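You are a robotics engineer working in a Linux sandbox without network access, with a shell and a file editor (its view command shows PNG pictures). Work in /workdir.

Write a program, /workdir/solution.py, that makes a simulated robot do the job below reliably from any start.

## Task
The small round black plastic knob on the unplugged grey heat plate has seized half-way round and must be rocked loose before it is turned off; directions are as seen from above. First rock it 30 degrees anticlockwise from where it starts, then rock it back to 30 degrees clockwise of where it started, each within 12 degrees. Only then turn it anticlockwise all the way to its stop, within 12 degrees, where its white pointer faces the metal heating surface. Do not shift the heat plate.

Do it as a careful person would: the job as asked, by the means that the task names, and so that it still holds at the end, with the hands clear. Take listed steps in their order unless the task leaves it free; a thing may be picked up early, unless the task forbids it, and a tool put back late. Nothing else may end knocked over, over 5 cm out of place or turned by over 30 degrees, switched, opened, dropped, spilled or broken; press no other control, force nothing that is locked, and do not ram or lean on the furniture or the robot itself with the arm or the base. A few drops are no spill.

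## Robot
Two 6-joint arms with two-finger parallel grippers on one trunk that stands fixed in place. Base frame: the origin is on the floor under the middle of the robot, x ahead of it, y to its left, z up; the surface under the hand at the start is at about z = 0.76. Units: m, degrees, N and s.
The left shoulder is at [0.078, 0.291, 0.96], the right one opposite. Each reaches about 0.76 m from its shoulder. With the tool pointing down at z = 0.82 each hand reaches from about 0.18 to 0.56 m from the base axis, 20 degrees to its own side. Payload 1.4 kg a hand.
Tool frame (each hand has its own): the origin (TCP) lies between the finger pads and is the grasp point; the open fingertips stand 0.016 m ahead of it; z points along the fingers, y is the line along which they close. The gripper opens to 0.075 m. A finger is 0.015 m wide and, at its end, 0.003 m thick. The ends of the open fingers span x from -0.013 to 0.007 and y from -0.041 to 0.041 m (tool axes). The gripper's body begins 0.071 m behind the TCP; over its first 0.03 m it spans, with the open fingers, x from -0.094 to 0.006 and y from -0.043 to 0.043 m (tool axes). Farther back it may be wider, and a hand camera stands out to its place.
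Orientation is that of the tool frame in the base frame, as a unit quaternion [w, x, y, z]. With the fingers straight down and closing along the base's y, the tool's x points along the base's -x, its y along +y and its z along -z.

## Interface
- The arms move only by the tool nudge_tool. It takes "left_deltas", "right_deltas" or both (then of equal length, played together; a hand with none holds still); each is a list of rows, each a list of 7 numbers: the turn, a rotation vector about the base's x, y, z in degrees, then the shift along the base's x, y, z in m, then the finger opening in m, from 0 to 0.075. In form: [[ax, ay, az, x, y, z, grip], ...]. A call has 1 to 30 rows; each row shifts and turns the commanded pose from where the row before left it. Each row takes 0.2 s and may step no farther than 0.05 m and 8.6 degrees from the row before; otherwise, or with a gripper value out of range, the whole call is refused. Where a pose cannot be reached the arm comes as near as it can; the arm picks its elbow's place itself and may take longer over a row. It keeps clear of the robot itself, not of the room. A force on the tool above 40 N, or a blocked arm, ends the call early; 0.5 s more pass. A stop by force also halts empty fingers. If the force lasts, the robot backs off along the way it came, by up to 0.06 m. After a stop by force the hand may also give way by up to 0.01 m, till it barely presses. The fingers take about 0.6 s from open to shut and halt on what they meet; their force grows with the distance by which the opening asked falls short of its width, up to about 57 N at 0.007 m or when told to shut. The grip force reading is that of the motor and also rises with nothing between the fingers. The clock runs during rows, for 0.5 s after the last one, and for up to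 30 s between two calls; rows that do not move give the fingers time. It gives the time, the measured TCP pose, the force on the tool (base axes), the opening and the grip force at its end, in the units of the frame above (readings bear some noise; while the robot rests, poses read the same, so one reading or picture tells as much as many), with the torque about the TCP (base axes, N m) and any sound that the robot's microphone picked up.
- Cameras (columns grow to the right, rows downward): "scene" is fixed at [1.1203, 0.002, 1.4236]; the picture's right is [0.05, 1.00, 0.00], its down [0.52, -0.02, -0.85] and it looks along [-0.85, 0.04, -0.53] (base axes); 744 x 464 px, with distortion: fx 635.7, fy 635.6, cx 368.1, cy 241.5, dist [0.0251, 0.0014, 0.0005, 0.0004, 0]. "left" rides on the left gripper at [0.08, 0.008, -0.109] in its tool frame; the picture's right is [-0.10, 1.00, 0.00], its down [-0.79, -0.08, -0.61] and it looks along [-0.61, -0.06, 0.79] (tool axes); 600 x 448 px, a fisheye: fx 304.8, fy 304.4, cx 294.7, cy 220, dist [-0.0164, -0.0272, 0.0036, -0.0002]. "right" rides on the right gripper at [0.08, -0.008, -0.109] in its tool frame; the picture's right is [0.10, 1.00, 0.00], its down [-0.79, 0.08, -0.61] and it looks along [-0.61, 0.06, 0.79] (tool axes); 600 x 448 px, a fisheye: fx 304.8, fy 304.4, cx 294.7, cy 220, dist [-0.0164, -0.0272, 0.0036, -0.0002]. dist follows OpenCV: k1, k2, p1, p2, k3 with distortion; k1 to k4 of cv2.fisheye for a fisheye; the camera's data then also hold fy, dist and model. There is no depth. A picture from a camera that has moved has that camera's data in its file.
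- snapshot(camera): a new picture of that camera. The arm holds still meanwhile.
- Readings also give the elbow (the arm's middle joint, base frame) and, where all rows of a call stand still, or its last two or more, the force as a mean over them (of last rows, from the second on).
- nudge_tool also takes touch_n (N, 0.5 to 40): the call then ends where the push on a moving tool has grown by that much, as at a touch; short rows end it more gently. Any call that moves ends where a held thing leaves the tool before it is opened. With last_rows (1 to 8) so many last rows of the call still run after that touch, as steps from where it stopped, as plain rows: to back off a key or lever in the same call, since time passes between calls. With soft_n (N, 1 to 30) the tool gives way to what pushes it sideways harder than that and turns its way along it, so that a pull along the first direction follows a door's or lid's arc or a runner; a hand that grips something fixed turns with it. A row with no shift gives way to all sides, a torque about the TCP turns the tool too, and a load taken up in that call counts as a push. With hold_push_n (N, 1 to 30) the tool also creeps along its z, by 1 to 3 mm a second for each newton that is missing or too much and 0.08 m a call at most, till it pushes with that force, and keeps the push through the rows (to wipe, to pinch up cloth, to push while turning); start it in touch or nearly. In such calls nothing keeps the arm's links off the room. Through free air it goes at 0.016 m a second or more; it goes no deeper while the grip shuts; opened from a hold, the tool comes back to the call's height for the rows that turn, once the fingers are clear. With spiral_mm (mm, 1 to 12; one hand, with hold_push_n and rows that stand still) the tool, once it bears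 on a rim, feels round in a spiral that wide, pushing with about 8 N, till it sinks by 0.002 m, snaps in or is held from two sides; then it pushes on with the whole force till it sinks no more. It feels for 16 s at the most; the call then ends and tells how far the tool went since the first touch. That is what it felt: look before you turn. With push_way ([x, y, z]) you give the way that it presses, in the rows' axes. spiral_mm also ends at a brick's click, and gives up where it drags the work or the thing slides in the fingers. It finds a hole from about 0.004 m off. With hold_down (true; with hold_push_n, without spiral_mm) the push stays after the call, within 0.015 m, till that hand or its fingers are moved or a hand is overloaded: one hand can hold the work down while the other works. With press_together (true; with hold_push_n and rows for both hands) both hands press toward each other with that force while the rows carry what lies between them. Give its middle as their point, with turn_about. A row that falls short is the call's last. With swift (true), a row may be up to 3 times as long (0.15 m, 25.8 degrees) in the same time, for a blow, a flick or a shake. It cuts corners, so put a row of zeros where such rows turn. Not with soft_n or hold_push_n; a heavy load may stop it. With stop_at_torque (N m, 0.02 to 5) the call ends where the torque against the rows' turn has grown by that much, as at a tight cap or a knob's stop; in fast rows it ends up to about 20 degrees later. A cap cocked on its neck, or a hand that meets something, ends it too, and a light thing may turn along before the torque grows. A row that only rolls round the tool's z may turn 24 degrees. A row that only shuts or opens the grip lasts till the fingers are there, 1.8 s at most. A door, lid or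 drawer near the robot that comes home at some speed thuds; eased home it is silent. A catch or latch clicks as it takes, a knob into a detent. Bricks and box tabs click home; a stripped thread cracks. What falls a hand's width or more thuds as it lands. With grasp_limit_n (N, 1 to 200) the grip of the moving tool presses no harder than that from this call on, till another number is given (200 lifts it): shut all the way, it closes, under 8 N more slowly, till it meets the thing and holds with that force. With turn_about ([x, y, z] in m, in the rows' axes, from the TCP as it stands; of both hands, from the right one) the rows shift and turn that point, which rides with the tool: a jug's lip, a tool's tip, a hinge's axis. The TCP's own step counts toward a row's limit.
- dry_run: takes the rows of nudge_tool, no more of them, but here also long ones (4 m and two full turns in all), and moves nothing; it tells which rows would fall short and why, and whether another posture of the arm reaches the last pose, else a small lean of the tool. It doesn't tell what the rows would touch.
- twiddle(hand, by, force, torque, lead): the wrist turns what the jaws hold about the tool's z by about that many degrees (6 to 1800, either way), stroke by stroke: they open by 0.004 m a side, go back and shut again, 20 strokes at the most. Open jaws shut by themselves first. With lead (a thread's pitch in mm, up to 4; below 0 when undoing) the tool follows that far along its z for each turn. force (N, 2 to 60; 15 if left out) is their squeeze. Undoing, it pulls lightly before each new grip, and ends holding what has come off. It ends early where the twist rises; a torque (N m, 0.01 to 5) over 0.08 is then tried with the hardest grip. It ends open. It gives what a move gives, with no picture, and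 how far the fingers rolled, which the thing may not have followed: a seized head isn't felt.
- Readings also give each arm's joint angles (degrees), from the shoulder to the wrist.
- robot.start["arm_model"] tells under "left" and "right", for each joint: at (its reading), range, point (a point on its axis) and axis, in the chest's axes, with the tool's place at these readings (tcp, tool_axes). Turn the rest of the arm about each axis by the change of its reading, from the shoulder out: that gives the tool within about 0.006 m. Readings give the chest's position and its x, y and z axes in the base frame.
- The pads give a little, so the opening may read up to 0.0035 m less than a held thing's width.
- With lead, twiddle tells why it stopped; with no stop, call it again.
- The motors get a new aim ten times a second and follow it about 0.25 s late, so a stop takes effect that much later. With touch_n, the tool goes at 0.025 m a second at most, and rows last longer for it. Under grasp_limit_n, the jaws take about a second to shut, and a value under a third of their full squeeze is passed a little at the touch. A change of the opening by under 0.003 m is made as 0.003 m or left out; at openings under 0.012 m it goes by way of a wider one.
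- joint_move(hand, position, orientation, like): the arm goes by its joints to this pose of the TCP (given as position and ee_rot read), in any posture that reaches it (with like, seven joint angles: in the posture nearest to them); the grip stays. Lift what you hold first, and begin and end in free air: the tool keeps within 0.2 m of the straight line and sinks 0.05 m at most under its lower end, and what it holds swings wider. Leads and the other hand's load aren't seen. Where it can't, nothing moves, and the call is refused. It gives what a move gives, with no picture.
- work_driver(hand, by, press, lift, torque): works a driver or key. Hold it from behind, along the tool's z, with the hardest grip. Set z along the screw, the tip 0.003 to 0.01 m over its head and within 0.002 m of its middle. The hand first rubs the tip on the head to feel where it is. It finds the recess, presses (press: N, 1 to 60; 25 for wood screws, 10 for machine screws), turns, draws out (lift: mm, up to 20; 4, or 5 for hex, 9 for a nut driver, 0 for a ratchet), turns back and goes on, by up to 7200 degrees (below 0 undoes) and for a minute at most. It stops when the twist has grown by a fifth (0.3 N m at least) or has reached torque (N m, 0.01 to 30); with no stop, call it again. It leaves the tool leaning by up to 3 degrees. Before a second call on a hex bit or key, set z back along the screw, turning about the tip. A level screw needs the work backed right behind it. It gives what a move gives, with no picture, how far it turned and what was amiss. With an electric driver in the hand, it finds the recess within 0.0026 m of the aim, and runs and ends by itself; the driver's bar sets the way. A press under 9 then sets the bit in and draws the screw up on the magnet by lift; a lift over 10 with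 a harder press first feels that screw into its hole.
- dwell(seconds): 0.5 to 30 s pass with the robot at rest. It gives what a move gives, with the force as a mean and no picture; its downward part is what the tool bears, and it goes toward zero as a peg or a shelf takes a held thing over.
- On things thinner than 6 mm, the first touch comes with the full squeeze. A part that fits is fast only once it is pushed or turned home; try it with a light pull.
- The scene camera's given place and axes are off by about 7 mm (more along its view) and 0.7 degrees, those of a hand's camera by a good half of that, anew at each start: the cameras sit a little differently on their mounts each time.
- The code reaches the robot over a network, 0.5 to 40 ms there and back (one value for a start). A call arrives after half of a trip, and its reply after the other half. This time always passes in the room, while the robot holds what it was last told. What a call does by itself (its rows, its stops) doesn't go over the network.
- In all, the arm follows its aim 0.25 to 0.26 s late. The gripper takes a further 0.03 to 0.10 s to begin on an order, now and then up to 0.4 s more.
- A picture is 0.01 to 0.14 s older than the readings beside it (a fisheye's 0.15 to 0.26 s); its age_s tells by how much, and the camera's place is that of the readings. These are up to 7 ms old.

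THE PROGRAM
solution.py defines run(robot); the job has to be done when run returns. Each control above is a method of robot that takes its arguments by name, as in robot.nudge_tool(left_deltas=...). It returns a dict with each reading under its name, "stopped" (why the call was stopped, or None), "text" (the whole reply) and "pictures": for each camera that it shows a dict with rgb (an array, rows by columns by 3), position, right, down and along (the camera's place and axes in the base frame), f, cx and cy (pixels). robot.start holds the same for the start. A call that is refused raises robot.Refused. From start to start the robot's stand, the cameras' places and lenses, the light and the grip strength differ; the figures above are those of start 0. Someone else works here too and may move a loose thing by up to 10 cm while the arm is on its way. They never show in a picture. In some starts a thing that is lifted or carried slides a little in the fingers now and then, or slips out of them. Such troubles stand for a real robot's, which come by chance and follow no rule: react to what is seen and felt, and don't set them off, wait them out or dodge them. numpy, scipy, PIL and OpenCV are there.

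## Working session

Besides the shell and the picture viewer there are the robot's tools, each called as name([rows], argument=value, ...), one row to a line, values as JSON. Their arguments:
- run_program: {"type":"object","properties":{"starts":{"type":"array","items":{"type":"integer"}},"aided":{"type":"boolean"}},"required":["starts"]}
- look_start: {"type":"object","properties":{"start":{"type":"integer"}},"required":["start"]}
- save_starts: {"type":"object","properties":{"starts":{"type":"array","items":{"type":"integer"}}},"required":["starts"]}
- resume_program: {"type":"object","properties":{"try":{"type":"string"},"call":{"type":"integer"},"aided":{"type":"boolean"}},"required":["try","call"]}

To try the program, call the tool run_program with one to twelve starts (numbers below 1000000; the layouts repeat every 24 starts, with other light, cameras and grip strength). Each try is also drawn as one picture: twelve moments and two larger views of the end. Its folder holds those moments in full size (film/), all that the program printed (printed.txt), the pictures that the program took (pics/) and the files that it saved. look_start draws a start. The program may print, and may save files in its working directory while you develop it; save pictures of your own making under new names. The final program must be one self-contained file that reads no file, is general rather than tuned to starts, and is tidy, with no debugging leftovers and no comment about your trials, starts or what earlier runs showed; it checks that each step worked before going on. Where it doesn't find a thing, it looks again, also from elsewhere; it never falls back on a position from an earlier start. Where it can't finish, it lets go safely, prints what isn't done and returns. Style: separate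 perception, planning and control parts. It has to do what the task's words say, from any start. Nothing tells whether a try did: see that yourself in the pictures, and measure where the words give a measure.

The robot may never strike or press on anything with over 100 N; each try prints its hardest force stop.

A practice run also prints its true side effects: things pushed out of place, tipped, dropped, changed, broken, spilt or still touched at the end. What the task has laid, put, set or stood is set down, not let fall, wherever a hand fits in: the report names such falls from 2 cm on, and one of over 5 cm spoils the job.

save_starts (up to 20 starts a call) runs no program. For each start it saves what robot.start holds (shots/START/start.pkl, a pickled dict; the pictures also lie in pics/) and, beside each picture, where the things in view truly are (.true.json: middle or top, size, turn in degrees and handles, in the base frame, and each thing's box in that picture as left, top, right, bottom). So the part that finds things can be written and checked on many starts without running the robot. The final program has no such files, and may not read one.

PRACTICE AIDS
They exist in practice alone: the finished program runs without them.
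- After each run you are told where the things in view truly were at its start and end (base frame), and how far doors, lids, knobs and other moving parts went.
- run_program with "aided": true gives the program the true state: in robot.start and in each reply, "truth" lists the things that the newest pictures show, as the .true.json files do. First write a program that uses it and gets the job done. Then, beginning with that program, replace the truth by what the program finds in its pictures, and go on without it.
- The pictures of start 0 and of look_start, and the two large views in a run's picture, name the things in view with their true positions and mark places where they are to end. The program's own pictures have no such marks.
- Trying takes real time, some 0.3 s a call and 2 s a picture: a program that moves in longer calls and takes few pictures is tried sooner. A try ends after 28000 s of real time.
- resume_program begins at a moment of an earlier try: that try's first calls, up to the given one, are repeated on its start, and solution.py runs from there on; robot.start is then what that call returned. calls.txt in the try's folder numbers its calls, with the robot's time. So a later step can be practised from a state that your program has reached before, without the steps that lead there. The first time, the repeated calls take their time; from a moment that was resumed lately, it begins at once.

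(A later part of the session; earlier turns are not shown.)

run_program(starts=[2,5,8,0,1], aided=true)

```text
start 2: the program ran to its end; ended at 439 s after 370 calls; force stops 0; side effects: heat plate plug tipped; heat plate was pushed out of place; heat plate cord was pushed out of place; picture: runs/010_start2/film.png
truly, at the start (base frame, m): heat plate dial middle [0.476, -0.026, 0.812], turned to 90.0 degrees (shut 0.0, open 180.0); bottle cap middle [0.347, -0.361, 0.883], turned -135.0 degrees; bottom cover middle [0.219, -0.24, 0.762], turned -133.0 degrees; heat plate plug middle [0.488, -0.219, 0.781], turned -136.0 degrees; alcohol bottle middle [0.347, -0.361, 0.824], turned -135.0 degrees; heat plate cord middle [0.53, -0.154, 0.813]; small dish middle [0.41, -0.297, 0.771], turned -135.0 degrees; heat plate middle [0.559, -0.063, 0.785], turned -135.0 degrees; precision screwdriver middle [0.654, 0.172, 0.767], turned 39.0 degrees; screen cloth middle [0.28, -0.445, 0.761], its own corners [[0.282, -0.344, 0.761], [0.184, -0.44, 0.761], [0.277, -0.541, 0.761], [0.375, -0.445, 0.761]], 100% lying open; silver driver swivel middle [0.693, 0.124, 0.77], turned to -0.0 degrees (shut 0.0, open 360.0); phone middle [0.53, -0.375, 0.764], turned -131.0 degrees; phone middle [0.47, -0.442, 0.764], turned -138.0 degrees; small taped carton middle [0.641, -0.242, 0.771], turned -107.0 degrees; tweezers leg middle [0.707, 0.234, 0.768], turned to -0.0 degrees (shut 0.0, open 5.0); memory stick middle [0.737, 0.047, 0.775], turned -132.0 degrees
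truly, at the end (base frame, m): heat plate dial middle [0.495, -0.021, 0.812], turned to 0.0 degrees (shut 0.0, open 180.0); bottle cap middle [0.347, -0.361, 0.883], turned -135.0 degrees; bottom cover middle [0.219, -0.24, 0.762], turned -133.0 degrees; alcohol bottle middle [0.347, -0.361, 0.824], turned -135.0 degrees; small dish middle [0.41, -0.297, 0.771], turned -135.0 degrees; screen cloth middle [0.28, -0.445, 0.761], its own corners [[0.282, -0.344, 0.761], [0.184, -0.44, 0.761], [0.277, -0.541, 0.761], [0.375, -0.445, 0.761]], 100% lying open; phone middle [0.47, -0.442, 0.764], turned -138.0 degrees; test key middle [0.337, -0.532, 0.776], slid to -0.0 (shut 0.0, open 0.002); phone middle [0.53, -0.375, 0.764], turned -131.0 degrees; heat plate plug middle [0.584, -0.174, 0.778], turned -96.0 degrees; battery tester middle [0.375, -0.53, 0.771], turned -135.0 degrees; heat plate cord middle [0.61, -0.115, 0.833]; heat plate middle [0.585, -0.007, 0.785], turned -102.0 degrees
truly, parts that move: heat plate dial turns from 0 (shut) to 180 (open) degrees: 90 at the start, -0 to 121.6 on the way, 0 at the end; silver driver swivel turns from 0 (shut) to 360 (open) degrees: -0 at the start, -0 to -0 on the way, -0 at the end; tweezers leg turns from 0 (shut) to 5 (open) degrees: -0 at the start, -0 to -0 on the way, -0 at the end; test key slides from 0 (shut) to 2 (open) mm: -0 at the start, -0 to -0 on the way, -0 at the end; notebook cover turns from 0 (shut) to 180 (open) degrees: -0 at the start, -0 to -0 on the way, -0 at the end; earbud case lid turns from 0 (shut) to 105 (open) degrees: -0 at the start, -0 to -0 on the way, -0 at the end
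The pointer starts at -89.4 degrees from OFF.
Rocked to -60.1 degrees.
Letting go, because the hand is at the end of its sweep.
Letting go, because the left arm stopped short: stopped in row 1 (left hand): the held thing left the tool; the commanded pose is now the measured one.
Rocked to -118.2 degrees.
Letting go, because the hand is at the end of its sweep.
Letting go, because the fingers couldn't be centred on the knob.
Letting go, because the hand is at the end of its sweep.
Done: the knob is at its stop, -0.4 degrees from OFF by sight.

start 5: the program ran to its end; ended at 576 s after 470 calls; force stops 0; side effects: heat plate plug tipped; blower was pushed out of place; heat plate was pushed out of place; heat plate cord was pushed out of place; picture: runs/010_start5/film.png
truly, at the start (base frame, m): heat plate dial middle [0.476, -0.026, 0.812], turned to 90.0 degrees (shut 0.0, open 180.0); bottle cap middle [0.346, -0.361, 0.883], turned -135.0 degrees; bottom cover middle [0.219, -0.24, 0.762], turned -133.0 degrees; heat plate plug middle [0.488, -0.219, 0.781], turned -136.0 degrees; alcohol bottle middle [0.346, -0.361, 0.824], turned -135.0 degrees; heat plate cord middle [0.53, -0.154, 0.813]; small dish middle [0.41, -0.297, 0.771], turned -135.0 degrees; heat plate middle [0.559, -0.064, 0.785], turned -135.0 degrees; precision screwdriver middle [0.654, 0.172, 0.767], turned 39.0 degrees; opening card middle [0.635, 0.288, 0.763], turned -110.0 degrees; silver driver swivel middle [0.694, 0.124, 0.77], turned to -0.0 degrees (shut 0.0, open 360.0); screen cloth middle [0.28, -0.445, 0.761], its own corners [[0.282, -0.344, 0.761], [0.183, -0.44, 0.761], [0.277, -0.542, 0.761], [0.375, -0.445, 0.761]], 100% lying open; phone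 middle [0.53, -0.375, 0.764], turned -131.0 degrees; tweezers leg middle [0.707, 0.233, 0.768], turned to -0.0 degrees (shut 0.0, open 5.0); phone middle [0.47, -0.442, 0.764], turned -138.0 degrees; toothbrush middle [0.729, 0.188, 0.77], turned -31.0 degrees
truly, at the end (base frame, m): heat plate dial middle [0.49, -0.016, 0.812], turned to 0.1 degrees (shut 0.0, open 180.0); bottle cap middle [0.346, -0.361, 0.883], turned -135.0 degrees; bottom cover middle [0.219, -0.24, 0.762], turned -133.0 degrees; alcohol bottle middle [0.346, -0.361, 0.824], turned -135.0 degrees; small dish middle [0.41, -0.297, 0.771], turned -135.0 degrees; screen cloth middle [0.28, -0.445, 0.761], its own corners [[0.282, -0.344, 0.761], [0.183, -0.44, 0.761], [0.277, -0.542, 0.761], [0.375, -0.445, 0.761]], 100% lying open; phone middle [0.47, -0.442, 0.764], turned -138.0 degrees; test key middle [0.337, -0.532, 0.776], slid to -0.0 (shut 0.0, open 0.002); phone middle [0.53, -0.375, 0.764], turned -131.0 degrees; heat plate plug middle [0.579, -0.174, 0.778], turned -94.0 degrees; heat plate cord middle [0.603, -0.113, 0.832]; battery tester middle [0.375, -0.53, 0.771], turned -135.0 degrees; heat plate middle [0.581, -0.005, 0.785], turned -103.0 degrees; small taped carton middle [0.641, -0.243, 0.771], turned -107.0 degrees
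truly, parts that move: heat plate dial turns from 0 (shut) to 180 (open) degrees: 90 at the start, 0 to 120.7 on the way, 0.1 at the end; silver driver swivel turns from 0 (shut) to 360 (open) degrees: -0 at the start, -0 to -0 on the way, -0 at the end; tweezers leg turns from 0 (shut) to 5 (open) degrees: -0 at the start, -0 to -0 on the way, -0 at the end; test key slides from 0 (shut) to 2 (open) mm: -0 at the start, -0 to -0 on the way, -0 at the end; notebook cover turns from 0 (shut) to 180 (open) degrees: -0 at the start, -0 to -0 on the way, -0 at the end; earbud case lid turns from 0 (shut) to 105 (open) degrees: -0 at the start, -0 to -0 on the way, -0 at the end; tester contact pins slides from 0 (shut) to 2 (open) mm: -0 at the start, -0 to -0 on the way, -0 at the end
The pointer starts at -90.1 degrees from OFF.
Letting go, because the right arm stopped short: stopped in row 4 (right hand): the held thing left the tool; the commanded pose is now the measured one.
Letting go, because the fingers couldn't be centred on the knob.
Letting go, because the fingers couldn't be centred on the knob.
Letting go, because the fingers couldn't be centred on the knob.
Letting go, because the fingers couldn't be centred on the knob.
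Letting go, because the fingers couldn't be centred on the knob.
Letting go, because the fingers couldn't be centred on the knob.
Rocked to -60.0 degrees.
Rocked to -119.3 degrees.
Done: the knob is at its stop, 3.1 degrees from OFF by sight.

start 8: the program ran to its end; ended at 95 s after 71 calls; force stops 0; side effects: none; picture: runs/010_start8/film.png
truly, at the start (base frame, m): heat plate dial middle [0.476, -0.026, 0.812], turned to 90.0 degrees (shut 0.0, open 180.0); bottle cap middle [0.346, -0.361, 0.883], turned -135.0 degrees; heat plate plug middle [0.488, -0.219, 0.781], turned -136.0 degrees; small dish middle [0.41, -0.297, 0.771], turned -135.0 degrees; alcohol bottle middle [0.346, -0.361, 0.824], turned -135.0 degrees; heat plate cord middle [0.53, -0.154, 0.813]; bottom cover middle [0.219, -0.24, 0.762], turned -133.0 degrees; heat plate middle [0.559, -0.064, 0.785], turned -135.0 degrees; phone middle [0.53, -0.375, 0.764], turned -131.0 degrees; screen cloth middle [0.28, -0.445, 0.761], its own corners [[0.282, -0.344, 0.761], [0.183, -0.44, 0.761], [0.277, -0.542, 0.761], [0.375, -0.445, 0.761]], 100% lying open; phone middle [0.47, -0.442, 0.764], turned -138.0 degrees; small taped carton middle [0.641, -0.243, 0.771], turned -107.0 degrees; test key middle [0.337, -0.532, 0.776], slid to -0.0 (shut 0.0, open 0.002); battery tester middle [0.375, -0.53, 0.771], turned -135.0 degrees; precision screwdriver middle [0.654, 0.172, 0.767], turned 39.0 degrees; opening card middle [0.635, 0.288, 0.763], turned -110.0 degrees
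truly, at the end (base frame, m): heat plate dial middle [0.476, -0.026, 0.812], turned to 0.0 degrees (shut 0.0, open 180.0); bottle cap middle [0.346, -0.361, 0.883], turned -135.0 degrees; bottom cover middle [0.219, -0.24, 0.762], turned -133.0 degrees; alcohol bottle middle [0.346, -0.361, 0.824], turned -135.0 degrees; small dish middle [0.41, -0.297, 0.771], turned -135.0 degrees; heat plate plug middle [0.488, -0.219, 0.781], turned -136.0 degrees; screen cloth middle [0.28, -0.445, 0.761], its own corners [[0.282, -0.344, 0.761], [0.183, -0.44, 0.761], [0.277, -0.542, 0.761], [0.375, -0.445, 0.761]], 100% lying open; heat plate cord middle [0.53, -0.154, 0.813]; phone middle [0.47, -0.442, 0.764], turned -138.0 degrees; test key middle [0.337, -0.532, 0.776], slid to -0.0 (shut 0.0, open 0.002); phone middle [0.53, -0.375, 0.764], turned -131.0 degrees; battery tester middle [0.375, -0.53, 0.771], turned -135.0 degrees; heat plate middle [0.559, -0.064, 0.785], turned -135.0 degrees; small taped carton middle [0.641, -0.243, 0.771], turned -107.0 degrees; opening card middle [0.635, 0.288, 0.763], turned -110.0 degrees
truly, parts that move: heat plate dial turns from 0 (shut) to 180 (open) degrees: 90 at the start, 0 to 119.5 on the way, 0 at the end; test key slides from 0 (shut) to 2 (open) mm: -0 at the start, -0 to -0 on the way, -0 at the end; notebook cover turns from 0 (shut) to 180 (open) degrees: -0 at the start, -0 to -0 on the way, -0 at the end; silver driver swivel turns from 0 (shut) to 360 (open) degrees: -0 at the start, -0 to -0 on the way, -0 at the end; earbud case lid turns from 0 (shut) to 105 (open) degrees: -0 at the start, -0 to -0 on the way, -0 at the end; tweezers leg turns from 0 (shut) to 5 (open) degrees: -0 at the start, -0 to -0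 on the way, -0 at the end
The pointer starts at -90.2 degrees from OFF.
Rocked to -61.0 degrees.
Rocked to -118.7 degrees.
Done: the knob is at its stop, 1.0 degrees from OFF by sight.

start 0: the program ran to its end; ended at 210 s after 154 calls; force stops 0; side effects: heat plate plug tipped; heat plate was pushed out of place; heat plate cord was pushed out of place; picture: runs/010_start0/film.png
truly, at the start (base frame, m): heat plate dial middle [0.405, 0.045, 0.812], turned to 90.0 degrees (shut 0.0, open 180.0); bottle cap middle [0.276, -0.29, 0.883], turned -135.0 degrees; bottom cover middle [0.148, -0.17, 0.762], turned -133.0 degrees; heat plate plug middle [0.417, -0.148, 0.781], turned -136.0 degrees; small dish middle [0.339, -0.226, 0.771], turned -135.0 degrees; heat plate cord middle [0.459, -0.083, 0.813]; alcohol bottle middle [0.276, -0.29, 0.824], turned -135.0 degrees; heat plate middle [0.488, 0.007, 0.785], turned -135.0 degrees; screen cloth middle [0.209, -0.374, 0.761], its own corners [[0.211, -0.273, 0.761], [0.113, -0.37, 0.761], [0.206, -0.471, 0.761], [0.304, -0.374, 0.761]], 100% lying open; phone middle [0.46, -0.304, 0.764], turned -131.0 degrees; phone middle [0.4, -0.371, 0.764], turned -138.0 degrees; small taped carton middle [0.571, -0.172, 0.771], turned -107.0 degrees; precision screwdriver middle [0.584, 0.243, 0.767], turned 39.0 degrees; silver driver swivel middle [0.623, 0.195, 0.77], turned to -0.0 degrees (shut 0.0, open 360.0); test key middle [0.266, -0.461, 0.776], slid to -0.0 (shut 0.0, open 0.002); battery tester middle [0.304, -0.46, 0.771], turned -135.0 degrees
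truly, at the end (base frame, m): heat plate dial middle [0.426, 0.05, 0.812], turned to 0.0 degrees (shut 0.0, open 180.0); bottle cap middle [0.276, -0.29, 0.883], turned -135.0 degrees; alcohol bottle middle [0.276, -0.29, 0.824], turned -135.0 degrees; small dish middle [0.339, -0.226, 0.771], turned -135.0 degrees; bottom cover middle [0.148, -0.17, 0.762], turned -133.0 degrees; screen cloth middle [0.209, -0.374, 0.761], its own corners [[0.211, -0.273, 0.761], [0.113, -0.37, 0.761], [0.206, -0.471, 0.761], [0.304, -0.374, 0.761]], 100% lying open; phone middle [0.4, -0.371, 0.764], turned -138.0 degrees; phone middle [0.46, -0.304, 0.764], turned -131.0 degrees; test key middle [0.266, -0.461, 0.776], slid to -0.0 (shut 0.0, open 0.002); battery tester middle [0.304, -0.46, 0.771], turned -135.0 degrees; heat plate plug middle [0.51, -0.104, 0.778], turned -98.0 degrees; heat plate middle [0.516, 0.062, 0.785], turned -103.0 degrees; heat plate cord middle [0.538, -0.043, 0.832]; small taped carton middle [0.571, -0.172, 0.771], turned -107.0 degrees; precision screwdriver middle [0.584, 0.243, 0.767], turned 39.0 degrees; opening card middle [0.564, 0.359, 0.763], turned -110.0 degrees
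truly, parts that move: heat plate dial turns from 0 (shut) to 180 (open) degrees: 90 at the start, -0 to 119.9 on the way, 0 at the end; silver driver swivel turns from 0 (shut) to 360 (open) degrees: -0 at the start, -0 to -0 on the way, -0 at the end; test key slides from 0 (shut) to 2 (open) mm: -0 at the start, -0 to -0 on the way, -0 at the end; notebook cover turns from 0 (shut) to 180 (open) degrees: -0 at the start, -0 to -0 on the way, -0 at the end; earbud case lid turns from 0 (shut) to 105 (open) degrees: -0 at the start, -0 to -0 on the way, -0 at the end
The pointer starts at -90.6 degrees from OFF.
Letting go, because the left arm stopped short: stopped in row 4 (left hand): the held thing left the tool; the commanded pose is now the measured one.
Rocked to -60.9 degrees.
Rocked to -118.9 degrees.
Letting go, because the left arm stopped short: stopped in row 4 (left hand): the held thing left the tool; the commanded pose is now the measured one.
Done: the knob is at its stop, -0.8 degrees from OFF by sight.

start 1: the program ran to its end; ended at 103 s after 81 calls; force stops 0; side effects: none; picture: runs/010_start1/film.png
truly, at the start (base frame, m): heat plate dial middle [0.441, 0.009, 0.812], turned to 90.0 degrees (shut 0.0, open 180.0); heat plate plug middle [0.453, -0.183, 0.781], turned -136.0 degrees; heat plate cord middle [0.494, -0.118, 0.813]; bottle cap middle [0.311, -0.325, 0.883], turned -135.0 degrees; small dish middle [0.375, -0.262, 0.771], turned -135.0 degrees; alcohol bottle middle [0.311, -0.325, 0.824], turned -135.0 degrees; heat plate middle [0.523, -0.028, 0.785], turned -135.0 degrees; phone middle [0.495, -0.339, 0.764], turned -131.0 degrees; small taped carton middle [0.606, -0.207, 0.771], turned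 -107.0 degrees; bottom cover middle [0.184, -0.205, 0.762], turned -133.0 degrees; phone middle [0.435, -0.407, 0.764], turned -138.0 degrees; screen cloth middle [0.244, -0.409, 0.761], its own corners [[0.246, -0.308, 0.761], [0.148, -0.405, 0.761], [0.241, -0.506, 0.761], [0.339, -0.41, 0.761]], 100% lying open; sealed antistatic bag middle [0.712, -0.118, 0.762]; tester contact pins middle [0.383, -0.503, 0.778], slid to -0.0 (shut 0.0, open 0.002); battery tester middle [0.339, -0.495, 0.771], turned -135.0 degrees; test key middle [0.301, -0.496, 0.776], slid to -0.0 (shut 0.0, open 0.002)
truly, at the end (base frame, m): heat plate dial middle [0.441, 0.009, 0.812], turned to 0.0 degrees (shut 0.0, open 180.0); bottle cap middle [0.311, -0.325, 0.883], turned -135.0 degrees; alcohol bottle middle [0.311, -0.325, 0.824], turned -135.0 degrees; bottom cover middle [0.184, -0.205, 0.762], turned -133.0 degrees; small dish middle [0.375, -0.262, 0.771], turned -135.0 degrees; heat plate plug middle [0.453, -0.183, 0.781], turned -136.0 degrees; screen cloth middle [0.244, -0.409, 0.761], its own corners [[0.246, -0.308, 0.761], [0.148, -0.405, 0.761], [0.241, -0.506, 0.761], [0.339, -0.41, 0.761]], 100% lying open; heat plate cord middle [0.494, -0.119, 0.813]; phone middle [0.435, -0.407, 0.764], turned -138.0 degrees; test key middle [0.301, -0.496, 0.776], slid to -0.0 (shut 0.0, open 0.002); phone middle [0.495, -0.339, 0.764], turned -131.0 degrees; battery tester middle [0.339, -0.495, 0.771], turned -135.0 degrees; heat plate middle [0.523, -0.028, 0.785], turned -135.0 degrees; small taped carton middle [0.606, -0.207, 0.771], turned -107.0 degrees; opening card middle [0.6, 0.324, 0.763], turned -110.0 degrees; precision screwdriver middle [0.619, 0.207, 0.767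], turned 39.0 degrees
truly, parts that move: heat plate dial turns from 0 (shut) to 180 (open) degrees: 90 at the start, -0 to 120.5 on the way, 0 at the end; tester contact pins slides from 0 (shut) to 2 (open) mm: -0 at the start, -0 to -0 on the way, -0 at the end; test key slides from 0 (shut) to 2 (open) mm: -0 at the start, -0 to -0 on the way, -0 at the end; silver driver swivel turns from 0 (shut) to 360 (open) degrees: -0 at the start, -0 to -0 on the way, -0 at the end; notebook cover turns from 0 (shut) to 180 (open) degrees: -0 at the start, -0 to -0 on the way, -0 at the end; earbud case lid turns from 0 (shut) to 105 (open) degrees: -0 at the start, -0 to -0 on the way, -0 at the end
The pointer starts at -90.5 degrees from OFF.
Rocked to -61.2 degrees.
Rocked to -119.5 degrees.
Done: the knob is at its stop, 0.1 degrees from OFF by sight.
```

```bash
cd /workdir; cat > kick.py <<'E'
import pickle,sys,numpy as np
np.set_printoptions(linewidth=200,suppress=True,precision=1)
for r in sys.argv[1:]:
    L=pickle.load(open(r+'/log.pkl','rb'))
    j=next((i for i,e in enumerate(L) if e[3] and e[3][2] is not None and abs(e[3][2]+135)>1),None)
    print(r,j and j+1)
    if j is None: continue
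    for i in range(j-7,j+2):
        n,k,o,t=L[i]
        if n=='nudge_tool':
            h='left' if 'left_deltas' in k else 'right';R=np.array(k[h+'_deltas'])
            print(' ',i+1,o['clock'],len(R),R[:,:6].sum(0)*np.repeat([1,1000],3),R[-1,6],o[h+'_position'],o[h+'_grip_width'],o[h+'_finger_force'],o[h+'_contact_force'],t,[l for l in o['text'].split('\n') if 'sound' in l or 'heard' in l],(o['stopped'] or '')[:50])
        else: print(' ',i+1,n,t)
E
python3 kick.py runs/010_start{0,2,5}; for s in 0 2 5; do head -9 runs/010_start$s/dev.txt | cut -c1-210; done
```

```text
runs/010_start0 39
  32 41.3 3 [ 0.2  0.2  0.  -0.9  1.1 -1.9] 0.042 [0.4038, 0.0481, 0.8286] 0.0422 0.1 [1.1, -1.3, 0.3] (90.0, [0.405, 0.045, 0.802], -135.0) [] 
  33 42.4 3 [ 0.   0.1 -0.  -0.3  0.5 -1.1] 0.042 [0.4028, 0.0487, 0.8272] 0.0422 0.0 [-2.0, -0.4, 0.2] (90.0, [0.405, 0.045, 0.802], -135.0) [] 
  34 43.8 4 [-0.  -0.2  0.2  1.3  0.4  3.8] 0.042 [0.4018, 0.05, 0.8274] 0.0422 0.0 [-1.7, 0.5, -1.2] (90.0, [0.405, 0.045, 0.802], -135.0) [] 
  35 snapshot (90.0, [0.405, 0.045, 0.802], -135.0)
  36 45.0 3 [-0.1 -0.   0.   1.  -0.1  0.1] 0.042 [0.4026, 0.0496, 0.8285] 0.0422 0.0 [-2.1, 1.5, 0.4] (90.0, [0.405, 0.045, 0.802], -135.0) [] 
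  37 46.1 3 [ 0.4  0.3  0.  -1.2  1.   1.2] 0.042 [0.4014, 0.0507, 0.8285] 0.0422 0.1 [-1.2, -0.5, -1.2] (90.0, [0.405, 0.045, 0.802], -135.0) [] 
  38 snapshot (90.0, [0.405, 0.045, 0.802], -135.0)
  39 48.8 5 [-0. -0. -0.  0.  0.  0.] 0.0 [0.4038, 0.0504, 0.8355] 0.0 29.7 [1.5, -0.9, 0.0] (90.3, [0.426, 0.049, 0.802], -103.0) [] stopped in row 4 (left hand): the held thing left 
  40 49.9 3 [ 0. -0. -0.  0.  0.  3.] 0.0 [0.4024, 0.0508, 0.8355] 0.0 29.4 [-0.5, -0.3, -1.4] (90.3, [0.426, 0.049, 0.802], -103.0) [] 
runs/010_start2 96
  89 106.5 4 [-0.1 -0.1 -0.   0.1 -0.  -4.9] 0.042 [0.4712, -0.0259, 0.8304] 0.0431 0.0 [-0.2, 0.3, 2.0] (89.1, [0.476, -0.026, 0.802], -135.0) [] 
  90 107.7 3 [-0.  -0.  -0.1 -0.2  0.3 -2.3] 0.042 [0.4698, -0.0247, 0.8255] 0.0431 0.0 [-2.5, 1.5, 0.9] (89.1, [0.476, -0.026, 0.802], -135.0) [] 
  91 109.2 5 [ 0.1 -0.3  0.2  0.8  0.4  9.7] 0.042 [0.4685, -0.0236, 0.8256] 0.0431 0.1 [-2.3, 2.7, -1.7] (89.1, [0.476, -0.026, 0.802], -135.0) [] 
  92 snapshot (89.1, [0.476, -0.026, 0.802], -135.0)
  93 110.4 3 [-0.3 -0.4 -0.   1.6 -0.9  0.5] 0.042 [0.4714, -0.0256, 0.8278] 0.0431 0.0 [1.1, -0.4, -0.5] (89.1, [0.476, -0.026, 0.802], -135.0) [] 
  94 111.6 3 [ 0.1 -0.1  0.1 -0.  -0.   1.8] 0.042 [0.4711, -0.0254, 0.8279] 0.0431 0.0 [-0.1, -0.1, -0.9] (89.1, [0.476, -0.026, 0.802], -135.0) [] 
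  95 snapshot (89.1, [0.476, -0.026, 0.802], -135.0)
  96 114.2 5 [ 0.  0. -0.  0.  0.  0.] 0.0 [0.4722, -0.0256, 0.836] 0.0 29.6 [1.6, -0.5, -0.5] (89.3, [0.496, -0.024, 0.802], -102.0) [] stopped in row 1 (left hand): the held thing left 
  97 115.3 3 [-0.  0.  0.  0.  0.  3.] 0.0 [0.4703, -0.0239, 0.8357] 0.0 33.4 [-2.6, 2.2, -1.7] (89.3, [0.496, -0.024, 0.802], -102.0) [] 
runs/010_start5 46
  39 48.9 3 [ 0.1 -0.1  0.  -0.5  0.  -1.6] 0.042 [0.4714, -0.0196, 0.8305] 0.042 0.1 [2.2, 1.2, 1.3] (90.0, [0.476, -0.026, 0.802], -135.0) [] 
  40 50.2 4 [-0.2  0.1 -0.   1.7  0.5  5.3] 0.042 [0.4721, -0.0192, 0.8348] 0.042 0.1 [-3.4, -2.8, -0.1] (90.0, [0.476, -0.026, 0.802], -135.0) [] 
  41 snapshot (90.0, [0.476, -0.026, 0.802], -135.0)
  42 51.4 3 [ 0.1 -0.1 -0.  -0.9 -0.3 -3.7] 0.042 [0.4727, -0.0186, 0.8336] 0.042 0.0 [1.3, 1.9, 1.6] (90.0, [0.476, -0.026, 0.802], -135.0) [] 
  43 52.5 3 [-0.   0.1 -0.  -1.3 -0.6 -3. ] 0.042 [0.4701, -0.0202, 0.8283] 0.042 0.1 [2.6, 0.7, 0.6] (90.0, [0.476, -0.026, 0.802], -135.0) [] 
  44 53.8 4 [-0.2  0.1  0.   1.   0.3  4.5] 0.042 [0.4697, -0.0204, 0.8305] 0.042 0.0 [-3.4, -2.0, -0.4] (90.0, [0.476, -0.026, 0.802], -135.0) [] 
  45 snapshot (90.0, [0.476, -0.026, 0.802], -135.0)
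  46 56.4 5 [0. 0. 0. 0. 0. 0.] 0.0 [0.4706, -0.0205, 0.8359] 0.0 44.6 [-2.3, -2.2, -1.5] (94.2, [0.491, -0.016, 0.802], -104.0) [] stopped in row 4 (right hand): the held thing left
  47 57.5 3 [-0. -0. -0.  0.  0.  3.] 0.0 [0.4703, -0.0205, 0.8369] 0.0 44.9 [-3.0, -1.5, -1.6] (94.2, [0.491, -0.016, 0.802], -104.0) [] 
Plan(hand='left', heading=np.float64(4.783708051151336), lean=13.5, sweep=68)
ptr -90.60700499446426 drift [-0.3 -0.5  0.3  2.7  0.8  0. ]
19 sw -30 ptr -90.3 (90.0, [0.405, 0.045, 0.802], -135.0) trk [ 0.1 -0.2  0.4  0.4  0.4  0.4] rel [-1.1  0.5 -0.8 -1.7 -0.6 28.4] lag [-0.5 -1.   1.6 -6.2] F [ 4. -3. -1.] Tz -0.03 w 0.0422
22 sw -30 ptr -89.6 (90.0, [0.405, 0.045, 0.802], -135.0) trk [-0.1  0.  -0.5 -0.9 -1.4 -0.5] rel [-0.2  0.1  0.5 -1.   1.2 21.6] lag [-0.3  0.7  1.3 -2.6] F [ 3. -2. -0.] Tz -0.02 w 0.0422
26 sw -30 ptr -90.0 (90.0, [0.405, 0.045, 0.802], -135.0) trk [ 0.   0.1  0.  -0.1  0.4 -0.4] rel [ 0.4 -0.3  0.1  0.   1.   9.4] lag [0.2 1.4 3.7 1.9] F [-3.  3.  1.] Tz 0.0 w 0.0422
30 sw -30 ptr -89.0 (90.0, [0.405, 0.045, 0.802], -135.0) trk [-0.1 -0.2  0.2  1.4  1.1  0.2] rel [-0.1  0.3 -0.1 -0.2 -1.1  3.2] lag [ 0.1  0.1  1.8 -1.2] F [-3.  2. -1.] Tz 0.05 w 0.0422
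35 sw -30 ptr -90.0 (90.0, [0.405, 0.045, 0.802], -135.0) trk [0.  0.1 0.1 0.4 0.8 0.2] rel [ 0.   0.2 -0.  -0.9 -1.5  0.3] lag [ 0.  -1.   1.3 -2.8] F [-1.  0. -1.] Tz 0.02 w 0.0422
38 sw -30 ptr -89.0 (90.0, [0.405, 0.045, 0.802], -135.0) trk [-0.  -0.1  0.1  0.1 -0.  -0.1] rel [-0.2  0.4 -0.  -1.8 -1.8  1.5] lag [ 0.1 -1.2  1.1 -3. ] F [-0. -1. -1.] Tz 0.04 w 0.0422
Plan(hand='left', heading=np.float64(-25.227577489499907), lean=13.5, sweep=68)
Plan(hand='left', heading=np.float64(5.761192929350244), lean=19.0, sweep=40)
ptr -89.37422547813928 drift [-0.9 -0.5 -0.2  1.3 -1.6  0.5]
27 sw -40 ptr -89.6 (90.0, [0.476, -0.026, 0.802], -135.0) trk [-0.1 -0.1  0.   0.1 -0.   0.4] rel [ 0.4  0.   0.3 -0.3 -0.  39.7] lag [ 0.3 -0.1  0.3  5. ] F [-7.  5. -1.] Tz 0.02 w 0.0418
32 sw -40 ptr -89.2 (90.0, [0.476, -0.026, 0.802], -135.0) trk [-0.  -0.  -0.   0.3  0.4  0.2] rel [ 0.1 -0.2 -0.1  1.3 -0.1 20.4] lag [ 0.1  0.4 -0.5  8.7] F [-1.  1.  2.] Tz 0.01 w 0.0418
35 sw -40 ptr -89.9 (90.0, [0.476, -0.026, 0.802], -135.0) trk [-0.1  0.   0.1  0.6  0.1 -0.1] rel [ 0.  -0.1  0.   0.4 -0.5  8. ] lag [ 0.1  0.6 -0.6  7.2] F [ 1. -1.  2.] Tz 0.03 w 0.0418
39 sw -40 ptr -88.7 (90.0, [0.476, -0.026, 0.802], -135.0) trk [ 0.1 -0.1 -0.   0.1 -0.3  0.6] rel [-0.3  0.2  0.1 -1.3 -1.1 -0.7] lag [ 0.1 -1.6  0.7 -2.4] F [ 6. -4. -0.] Tz 0.02 w 0.0418
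42 sw -40 ptr -87.2 (90.0, [0.476, -0.026, 0.802], -135.0) trk [-0.1  0.  -0.  -0.   0.1 -0. ] rel [ 0.   0.3  0.1 -1.7  0.  -1.3] lag [ 0.   0.2  0.3 -3.1] F [-4.  2.  0.] Tz 0.01 w 0.0232
44 sw -25 ptr -73.9 (75.7, [0.476, -0.026, 0.802], -135.0) trk [ 0.3  0.1 -0.1 -1.3 -1.5 -0.8] rel [-0.4  0.  -0.5 -1.8  0.  -1.2] lag [-0.6 -1.2 -1.  -3.7] F [ 0. -0. -0.] Tz -0.04 w 0.0232
46 sw -11 ptr -60.1 (60.9, [0.476, -0.026, 0.802], -135.0) trk [ 0.4  0.1 -0.1 -1.3 -0.9 -0.9] rel [-0.6  0.1  0.  -1.8 -0.  -1.3] lag [-0.2 -1.2 -0.6 -3.9] F [ 7. -5.  0.] Tz -0.01 w 0.0232
Plan(hand='right', heading=np.float64(78.70708578413166), lean=13.5, sweep=68)
ptr -90.13553511157022 drift [-1.3  0.6  0.4 -6.6 -0.9 -0.4]
19 sw -30 ptr -90.0 (90.0, [0.476, -0.026, 0.802], -135.0) trk [ 0.2 -0.2  0.2  0.1  0.7  0.3] rel [-0.8  1.  -0.6 -1.  -1.  28.3] lag [-0.4 -0.7 -0.1 -6.4] F [ 2.  1. -1.] Tz -0.06 w 0.042
22 sw -30 ptr -89.0 (90.0, [0.476, -0.026, 0.802], -135.0) trk [-0.2  0.  -0.   0.2 -0.4 -0.2] rel [ 0.2  0.1 -0.1  0.   0.3 20.1] lag [-0.5 -0.9  0.1 -5.7] F [ 7.  5. -0.] Tz -0.08 w 0.042
27 sw -30 ptr -89.1 (90.0, [0.476, -0.026, 0.802], -135.0) trk [-0.   0.1  0.1 -1.1  0.  -0.8] rel [ 0.2 -0.   0.   0.8  0.2  8.4] lag [-0.2  0.9  0.5  4.5] F [-3. -2.  0.] Tz -0.03 w 0.042
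31 sw -30 ptr -88.8 (90.0, [0.476, -0.026, 0.802], -135.0) trk [-0.  -0.1  0.1 -0.2  0.4 -0. ] rel [0.1 0.  0.  2.1 0.9 6.1] lag [0.  1.2 1.2 2.2] F [-1. -2.  1.] Tz 0.03 w 0.042
37 sw -30 ptr -89.5 (90.0, [0.476, -0.026, 0.802], -135.0) trk [ 0.2  0.   0.  -0.3  0.4  0.6] rel [-0.2  0.1 -0.   0.9  0.1  2.7] lag [0.  0.6 0.4 0.1] F [-4. -3. -1.] Tz 0.01 w 0.042
41 sw -30 ptr -88.9 (90.0, [0.476, -0.026, 0.802], -135.0) trk [-0.1 -0.1 -0.   0.1  0.1 -0.2] rel [-0.1  0.1  0.   1.7  0.6  6.1] lag [-0.   0.7  0.4  1.3] F [-6. -4. -1.] Tz 0.02 w 0.042
45 sw -30 ptr -89.7 (90.0, [0.476, -0.026, 0.802], -135.0) trk [ 0.1  0.1  0.1 -0.4 -0.2  0.1] rel [-0.4  0.3  0.  -0.5 -0.6  1.8] lag [ 0.1 -0.4 -0.2 -0.8] F [-5. -4. -1.] Tz 0.02 w 0.042
```

```bash
cd /workdir; sed -n '1,2p;76,82p' runs/008_start5/calls.txt; wc -l runs/008_start5/calls.txt; cat > solution.py <<'E'
import time
def run(robot):
    F=open('dev.txt','w')
    o=robot.nudge_tool(right_deltas=[[0,0,0,0,0,-.001,.042]]);print(o['clock'],o['right_position'],file=F)
    last=None
    for i in range(45):
        o=robot.snapshot(camera='right')
        t={x['name']:x for x in o['truth']}
        s=[(t[n]['centre'],t[n].get('yaw'),t[n].get('tilt'),t[n].get('top_z')) for n in ('heat plate','heat plate plug','heat plate cord','heat plate dial') if n in t]
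        if s!=last: print(i,o.get('clock'),s,file=F,flush=True)
        last=s
    o=robot.dwell(seconds=.5);print(o['clock'],o['right_position'],file=F)
E
```

```text
1 2.9 s nudge_tool
2 5.2 s nudge_tool
76 96.7 s nudge_tool
77 96.7 s snapshot
78 97.9 s nudge_tool
79 97.9 s snapshot
80 99.0 s nudge_tool
81 99.0 s snapshot
82 100.1 s nudge_tool
121 runs/008_start5/calls.txt
```

resume_program(try="008_start5", call=79, aided=true)

```text
start 5: the program ran to its end; ended at 100 s after 47 calls; force stops 0; side effects: heat plate is still touched; picture: runs/011_start5/film.png
truly, at the start (base frame, m): heat plate dial middle [0.476, -0.026, 0.812], turned to 90.0 degrees (shut 0.0, open 180.0); bottle cap middle [0.346, -0.361, 0.883], turned -135.0 degrees; bottom cover middle [0.219, -0.24, 0.762], turned -133.0 degrees; heat plate plug middle [0.488, -0.219, 0.781], turned -136.0 degrees; alcohol bottle middle [0.346, -0.361, 0.824], turned -135.0 degrees; heat plate cord middle [0.53, -0.154, 0.813]; small dish middle [0.41, -0.297, 0.771], turned -135.0 degrees; heat plate middle [0.559, -0.064, 0.785], turned -135.0 degrees; precision screwdriver middle [0.654, 0.172, 0.767], turned 39.0 degrees; opening card middle [0.635, 0.288, 0.763], turned -110.0 degrees; silver driver swivel middle [0.694, 0.124, 0.77], turned to -0.0 degrees (shut 0.0, open 360.0); screen cloth middle [0.28, -0.445, 0.761], its own corners [[0.282, -0.344, 0.761], [0.183, -0.44, 0.761], [0.277, -0.542, 0.761], [0.375, -0.445, 0.761]], 100% lying open; phone middle [0.53, -0.375, 0.764], turned -131.0 degrees; tweezers leg middle [0.707, 0.233, 0.768], turned to -0.0 degrees (shut 0.0, open 5.0); phone middle [0.47, -0.442, 0.764], turned -138.0 degrees; toothbrush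 middle [0.729, 0.188, 0.77], turned -31.0 degrees
truly, at the end (base frame, m): heat plate dial middle [0.476, -0.023, 0.812], turned to 90.0 degrees (shut 0.0, open 180.0); heat plate middle [0.56, -0.058, 0.785], turned -133.0 degrees; heat plate cord middle [0.529, -0.155, 0.818]; heat plate plug middle [0.489, -0.219, 0.781], turned -131.0 degrees; precision screwdriver middle [0.654, 0.172, 0.767], turned 39.0 degrees; notebook cover middle [0.736, 0.029, 0.77], turned to -0.0 degrees (shut 0.0, open 180.0); notebook middle [0.736, 0.029, 0.765], turned -140.0 degrees; small taped carton middle [0.641, -0.243, 0.771], turned -107.0 degrees; memory stick middle [0.737, 0.047, 0.775], turned -132.0 degrees; small dish middle [0.41, -0.297, 0.771], turned -135.0 degrees; earbud case middle [0.759, 0.006, 0.777], turned -143.0 degrees; sealed antistatic bag middle [0.747, -0.154, 0.762]; bottom cover middle [0.219, -0.24, 0.762], turned -133.0 degrees; toothbrush middle [0.729, 0.188, 0.77], turned -31.0 degrees; tweezers leg middle [0.707, 0.233, 0.768], turned to -0.0 degrees (shut 0.0, open 5.0); opening card middle [0.635, 0.288, 0.763], turned -110.0 degrees
truly, parts that move: heat plate dial turns from 0 (shut) to 180 (open) degrees: 90 at the start, 90 to 90 on the way, 90 at the end; silver driver swivel turns from 0 (shut) to 360 (open) degrees: -0 at the start, -0 to -0 on the way, -0 at the end; tweezers leg turns from 0 (shut) to 5 (open) degrees: -0 at the start, -0 to -0 on the way, -0 at the end; notebook cover turns from 0 (shut) to 180 (open) degrees: -0 at the start, -0 to -0 on the way, -0 at the end; earbud case lid turns from 0 (shut) to 105 (open) degrees: -0 at the start, -0 to -0 on the way, -0 at the end
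```

```bash
cd /workdir; cat runs/011_start5/dev.txt
```

```text
98.6 [0.4691, -0.0192, 0.8217]
0 None [([0.558, -0.063, 0.785], -135.0, 0, None), ([0.487, -0.218, 0.781], -135.0, 2, None), ([0.527, -0.153, 0.812], None, None, 0.834), ([0.475, -0.026, 0.812], None, None, None)]
1 None [([0.558, -0.063, 0.785], -135.0, 0, None), ([0.487, -0.218, 0.781], -135.0, 3, None), ([0.528, -0.153, 0.812], None, None, 0.834), ([0.476, -0.026, 0.812], None, None, None)]
2 None [([0.559, -0.063, 0.785], -135.0, 0, None), ([0.487, -0.218, 0.781], -136.0, 3, None), ([0.527, -0.153, 0.812], None, None, 0.834), ([0.476, -0.025, 0.812], None, None, None)]
3 None [([0.558, -0.062, 0.785], -135.0, 0, None), ([0.487, -0.218, 0.781], -135.0, 3, None), ([0.527, -0.153, 0.812], None, None, 0.833), ([0.475, -0.025, 0.812], None, None, None)]
4 None [([0.558, -0.062, 0.785], -135.0, 0, None), ([0.487, -0.218, 0.781], -135.0, 3, None), ([0.527, -0.153, 0.811], None, None, 0.833), ([0.475, -0.025, 0.812], None, None, None)]
5 None [([0.558, -0.062, 0.785], -135.0, 0, None), ([0.487, -0.217, 0.781], -135.0, 4, None), ([0.527, -0.153, 0.811], None, None, 0.832), ([0.475, -0.025, 0.812], None, None, None)]
6 None [([0.558, -0.062, 0.785], -135.0, 0, None), ([0.487, -0.217, 0.781], -135.0, 4, None), ([0.527, -0.152, 0.811], None, None, 0.833), ([0.475, -0.025, 0.812], None, None, None)]
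7 None [([0.558, -0.062, 0.785], -135.0, 0, None), ([0.487, -0.217, 0.781], -135.0, 5, None), ([0.527, -0.152, 0.811], None, None, 0.833), ([0.475, -0.024, 0.812], None, None, None)]
8 None [([0.558, -0.062, 0.785], -135.0, 0, None), ([0.486, -0.217, 0.781], -136.0, 5, None), ([0.526, -0.152, 0.811], None, None, 0.833), ([0.475, -0.024, 0.812], None, None, None)]
10 None [([0.557, -0.062, 0.785], -135.0, 0, None), ([0.486, -0.217, 0.781], -136.0, 5, None), ([0.526, -0.152, 0.81], None, None, 0.832), ([0.475, -0.024, 0.812], None, None, None)]
11 None [([0.558, -0.062, 0.785], -135.0, 0, None), ([0.486, -0.217, 0.781], -136.0, 6, None), ([0.526, -0.152, 0.81], None, None, 0.832), ([0.475, -0.024, 0.812], None, None, None)]
12 None [([0.558, -0.061, 0.785], -135.0, 0, None), ([0.486, -0.217, 0.781], -136.0, 6, None), ([0.527, -0.152, 0.81], None, None, 0.832), ([0.475, -0.024, 0.812], None, None, None)]
13 None [([0.558, -0.061, 0.785], -135.0, 0, None), ([0.486, -0.217, 0.781], -136.0, 6, None), ([0.526, -0.152, 0.81], None, None, 0.833), ([0.475, -0.024, 0.812], None, None, None)]
14 None [([0.558, -0.061, 0.785], -135.0, 0, None), ([0.486, -0.217, 0.781], -136.0, 6, None), ([0.527, -0.152, 0.811], None, None, 0.834), ([0.475, -0.024, 0.812], None, None, None)]
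15 None [([0.558, -0.06, 0.785], -134.0, 0, None), ([0.487, -0.217, 0.781], -137.0, 5, None), ([0.528, -0.152, 0.812], None, None, 0.834), ([0.475, -0.024, 0.812], None, None, None)]
16 None [([0.559, -0.06, 0.785], -134.0, 0, None), ([0.487, -0.217, 0.781], -137.0, 4, None), ([0.528, -0.152, 0.813], None, None, 0.835), ([0.476, -0.024, 0.812], None, None, None)]
17 None [([0.559, -0.06, 0.785], -134.0, 0, None), ([0.487, -0.218, 0.781], -136.0, 2, None), ([0.528, -0.152, 0.813], None, None, 0.836), ([0.476, -0.023, 0.812], None, None, None)]
18 None [([0.559, -0.059, 0.785], -134.0, 0, None), ([0.487, -0.218, 0.781], -136.0, 1, None), ([0.529, -0.152, 0.814], None, None, 0.836), ([0.476, -0.023, 0.812], None, None, None)]
19 None [([0.559, -0.059, 0.785], -134.0, 0, None), ([0.488, -0.218, 0.781], -136.0, 1, None), ([0.529, -0.152, 0.814], None, None, 0.837), ([0.476, -0.023, 0.812], None, None, None)]
20 None [([0.559, -0.059, 0.785], -134.0, 0, None), ([0.488, -0.218, 0.781], -135.0, 0, None), ([0.529, -0.153, 0.815], None, None, 0.837), ([0.476, -0.023, 0.812], None, None, None)]
21 None [([0.56, -0.059, 0.785], -134.0, 0, None), ([0.488, -0.219, 0.781], -135.0, 2, None), ([0.529, -0.153, 0.816], None, None, 0.838), ([0.476, -0.023, 0.812], None, None, None)]
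22 None [([0.56, -0.058, 0.785], -134.0, 0, None), ([0.488, -0.219, 0.781], -134.0, 3, None), ([0.529, -0.153, 0.816], None, None, 0.838), ([0.476, -0.023, 0.812], None, None, None)]
23 None [([0.56, -0.058, 0.785], -133.0, 0, None), ([0.489, -0.219, 0.781], -134.0, 3, None), ([0.529, -0.154, 0.816], None, None, 0.839), ([0.476, -0.023, 0.812], None, None, None)]
24 None [([0.56, -0.058, 0.785], -133.0, 0, None), ([0.489, -0.219, 0.781], -134.0, 4, None), ([0.529, -0.154, 0.816], None, None, 0.839), ([0.476, -0.023, 0.812], None, None, None)]
25 None [([0.56, -0.058, 0.785], -133.0, 0, None), ([0.489, -0.219, 0.781], -133.0, 4, None), ([0.529, -0.154, 0.817], None, None, 0.839), ([0.476, -0.023, 0.812], None, None, None)]
28 None [([0.56, -0.058, 0.785], -133.0, 0, None), ([0.489, -0.219, 0.781], -133.0, 5, None), ([0.529, -0.154, 0.817], None, None, 0.839), ([0.476, -0.023, 0.812], None, None, None)]
29 None [([0.56, -0.058, 0.785], -133.0, 0, None), ([0.489, -0.219, 0.781], -133.0, 5, None), ([0.529, -0.154, 0.817], None, None, 0.84), ([0.476, -0.023, 0.812], None, None, None)]
35 None [([0.56, -0.058, 0.785], -133.0, 0, None), ([0.489, -0.219, 0.781], -132.0, 6, None), ([0.529, -0.155, 0.817], None, None, 0.84), ([0.476, -0.023, 0.812], None, None, None)]
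36 None [([0.56, -0.058, 0.785], -133.0, 0, None), ([0.489, -0.219, 0.781], -132.0, 6, None), ([0.529, -0.155, 0.818], None, None, 0.84), ([0.476, -0.023, 0.812], None, None, None)]
100.4 [0.4696, -0.0189, 0.8218]
```

```bash
cd /workdir; cat > solution.py <<'E'
import time
def run(robot):
    F=open('dev.txt','w')
    o=robot.nudge_tool(left_deltas=[[0,0,.01,0,0,.00002,0]],grasp_limit_n=25);print(o['clock'],o['left_position'],o['left_grip_width'],o['left_finger_force'],file=F)
    last=None
    for i in range(60):
        o=robot.snapshot(camera='left')
        t={x['name']:x for x in o['truth']}
        s=[(t[n]['centre'],t[n].get('yaw'),t[n].get('tilt')) for n in ('heat plate','heat plate plug') if n in t]+[t['heat plate dial']['centre'],t.get('heat plate cord',{}).get('corners')]
        if s!=last: print(i,str(s).replace('0.','.').replace(',',''),file=F,flush=True)
        last=s;time.sleep(.005)
    o=robot.dwell(seconds=.5);print(o['clock'],o['left_position'],o['left_grip_width'],file=F)
E
cat > grips.py <<'E'
import pickle,sys,numpy as np,re
for r in sys.argv[1:]:
    L=pickle.load(open(r+'/log.pkl','rb'));D={int(l.split()[0]):l for l in open(r+'/dev.txt') if l[0].isdigit()}
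    for i,(n,k,o,t) in enumerate(L):
        if 'grasp_limit_n' in k:
            h='left' if 'left_deltas' in k else 'right';g=lambda j:(re.search(r'rel (\[.*?\])',D.get(j,'rel []')).group(1))
            print(r[5:],i+1,h,g(i),'->',g(i+3),o[h+'_grip_width'],o[h+'_finger_force'],L[i-1][3][1:],t[1:],(o['stopped'] or '')[:18])
E
python3 grips.py runs/006* runs/010*; head -c 1500 runs/003_start0/printed.txt
```

```text
006_start1 38 left [-0.1  0.1 -0.3 -0.1 -1.6 -0. ] -> [ 0.1  0.2 -0.4  0.4 -0.   0.7] 0.0232 21.4 ([0.441, 0.009, 0.802], -135.0) ([0.44, 0.009, 0.802], -135.0) 
006_start2 146 right [-0.1 -0.2 -0.   1.1 -0.9  0.8] -> [-0.1 -0.4 -0.5  1.  -0.   0.1] 0.0232 20.6 ([0.476, -0.026, 0.802], -135.0) ([0.476, -0.026, 0.802], -135.0) 
006_start24 47 left [-0.1  0.1 -0.2  0.3 -0.3 -0.3] -> [ 0.1 -0.1 -0.2  1.   0.1  1.2] 0.0232 22.0 ([0.405, 0.045, 0.802], -135.0) ([0.405, 0.045, 0.802], -135.0) 
006_start33 33 left [ 0.1  0.1 -0.1  0.1 -0.5  0.5] -> [ 0.2  0.1 -0.3  0.3 -0.  -0.8] 0.0235 25.3 ([0.405, 0.045, 0.802], -135.0) ([0.405, 0.045, 0.802], -135.0) 
006_start5 112 right [ 0.1 -0.1  0.1  0.8 -0.  -0.1] -> [ 0.3  0.2 -0.1  0.1 -0.   0. ] 0.0232 21.1 ([0.477, -0.025, 0.802], -133.0) ([0.477, -0.025, 0.802], -133.0) 
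006_start8 134 right [ 0.2  0.1 -0.2  1.4 -0.  -0. ] -> [ 0.2 -0.2 -0.3  1.8 -0.1 -1.9] 0.0234 24.5 ([0.476, -0.024, 0.802], -133.0) ([0.476, -0.024, 0.802], -133.0) 
010_start0 39 left [-0.2  0.4 -0.  -1.8 -1.8  1.5] -> [] 0.0 29.7 ([0.405, 0.045, 0.802], -135.0) ([0.426, 0.049, 0.802], -103.0) stopped in row 4 (
010_start0 77 left [-0.1  0.2 -0.  -0.7 -0.6  0.6] -> [-0.   0.5  0.  -1.1 -0.   2.5] 0.0235 22.9 ([0.426, 0.049, 0.802], -103.0) ([0.426, 0.049, 0.802], -103.0) 
010_start0 137 left [ 0.2  0.2  0.   0.4 -0.2  1.9] -> [ 0.2  0.2 -0.   0.5 -0.   2.1] 0.0235 22.1 ([0.426, 0.05, 0.802], -103.0) ([0.426, 0.05, 0.802], -103.0) 
010_start1 41 left [ 0.1  0.1 -0.2  0.6 -0.1  1. ] -> [ 0.   0.  -0.2  0.6 -0.   1.1] 0.0232 21.7 ([0.441, 0.009, 0.802], -135.0) ([0.441, 0.009, 0.802], -135.0) 
010_start2 40 left [-0.3  0.2  0.1 -1.3 -1.1 -0.7] -> [ 0.   0.3  0.1 -1.7  0.  -1.3] 0.0232 20.8 ([0.476, -0.026, 0.802], -135.0) ([0.476, -0.026, 0.802], -135.0) 
010_start2 96 left [ 0.1  0.   0.  -0.1 -0.2  1.1] -> [] 0.0 29.6 ([0.476, -0.026, 0.802], -135.0) ([0.496, -0.024, 0.802], -102.0) stopped in row 1 (
010_start2 149 left [ 0.6  0.5  0.1 -1.7  1.3 -0.3] -> [ 0.4  0.5  0.1 -1.4 -0.1  2.1] 0.0232 20.4 ([0.496, -0.024, 0.802], -102.0) ([0.496, -0.023, 0.802], -102.0) 
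010_start2 292 left [-0.1 -0.3  0.   0.3 -0.2  1.8] -> [ 0.2 -0.4  0.5 -2.5 -0.1 -0.6] 0.0232 21.0 ([0.496, -0.022, 0.802], -102.0) ([0.496, -0.022, 0.802], -102.0) 
010_start2 350 left [ 0.3  0.6  0.5 -2.5 -0.1 -0.1] -> [ 0.3  0.6  1.  -2.4 -0.   0.8] 0.0232 21.1 ([0.495, -0.021, 0.802], -102.0) ([0.495, -0.021, 0.802], -102.0) 
010_start5 46 right [-0.4  0.3  0.  -0.5 -0.6  1.8] -> [] 0.0 44.6 ([0.476, -0.026, 0.802], -135.0) ([0.491, -0.016, 0.802], -104.0) stopped in row 4 (
010_start5 428 right [ 0.3 -0.2 -0.2  2.2  0.3  1.1] -> [ 0.2 -0.2 -0.1  3.4 -0.2  3.4] 0.0235 20.7 ([0.491, -0.016, 0.802], -104.0) ([0.49, -0.016, 0.802], -104.0) 
010_start8 33 right [-0.8  0.4  0.1 -1.5 -0.2  1.6] -> [-0.3  0.6  0.2 -2.2 -0.1  2.3] 0.0231 25.2 ([0.476, -0.026, 0.802], -135.0) ([0.476, -0.026, 0.802], -135.0) 
go right [ 0.27 -0.2   1.  ] 0 0.075 -> clock: 2.6
left_position: [0.2935, 0.1608, 1.0009]
left_ee_rot: [0.003, 0.001, 1.0, 0.003]
left_contact_force: [-0.5, -0.7, 0.3]
left_mean force: [-0.33, 0.07, 0.27]
left_torque: [0.02, 0.01, 0.02]
left_grip_width: 0.0751
left_finger_force: 0.0
left_joint angles: [26.8, 8.4, 0.0, 90.8, 80.7, 90.4, 26.7]
left_elbow: [0.1121, 0.2739, 1.221]
right_position: [0.2698, -0.1981, 0.9962]
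right_ee_rot: [-0.005, 0.001, 1.0, -0.001]
right_contact_force: [0.3, 1.0, -1.4]
right_mean force: [0.54, 0.67, -1.52]
right_torque: [-0.02, -0.02, -0.01]
right_grip_width: 0.0751
right_finger_force: 0.1
right_joint angles: [21.8, 0.9, 0.0, 100.1, 79.6, 89.9, 21.9]
right_elbow: [0.082, -0.2912, 1.2241]
right joints allow a turn about the tool's z of: [100.0, -150.0]
chest position: [0.0001, -0.0001, 0.9601]
chest axes: [[1.0, 0.0, 0.0], [0.0, 1.0, 0.0], [0.0, 0.0, 1.0]] []
go left [0.405 0.045 0.952] 0 0.075 -> clock: 4.9
left_position: [0.4006, 0.0508, 0.9566]
left_ee_rot: [0.003, 0.003, 1.0, -0.001]
left_contact_force: [-7.3, 5.2, -2.7]
left_torque: [-0.03, -0.01, -0.04]
left_grip_width: 0.0751
left_finger_force: 0.0
left_joint angles: [33.0, 46.2, 0.0, 45.1, 88.3, 90.2, 32.7]
left_elbow: [0.2361, 0.1849, 1.1431]
left hand out of reach, approached as far as the arm can: row 9 (row 9: joint 4 at its end (1 is at the shoulder); short by 0.008 m and 0.0 degrees)
right_position: [0.2699, -0.1981, 0.9963]
right_ee_rot: [-0.005, 0.001, 1.0, -0.001]
right_contact_fo
```

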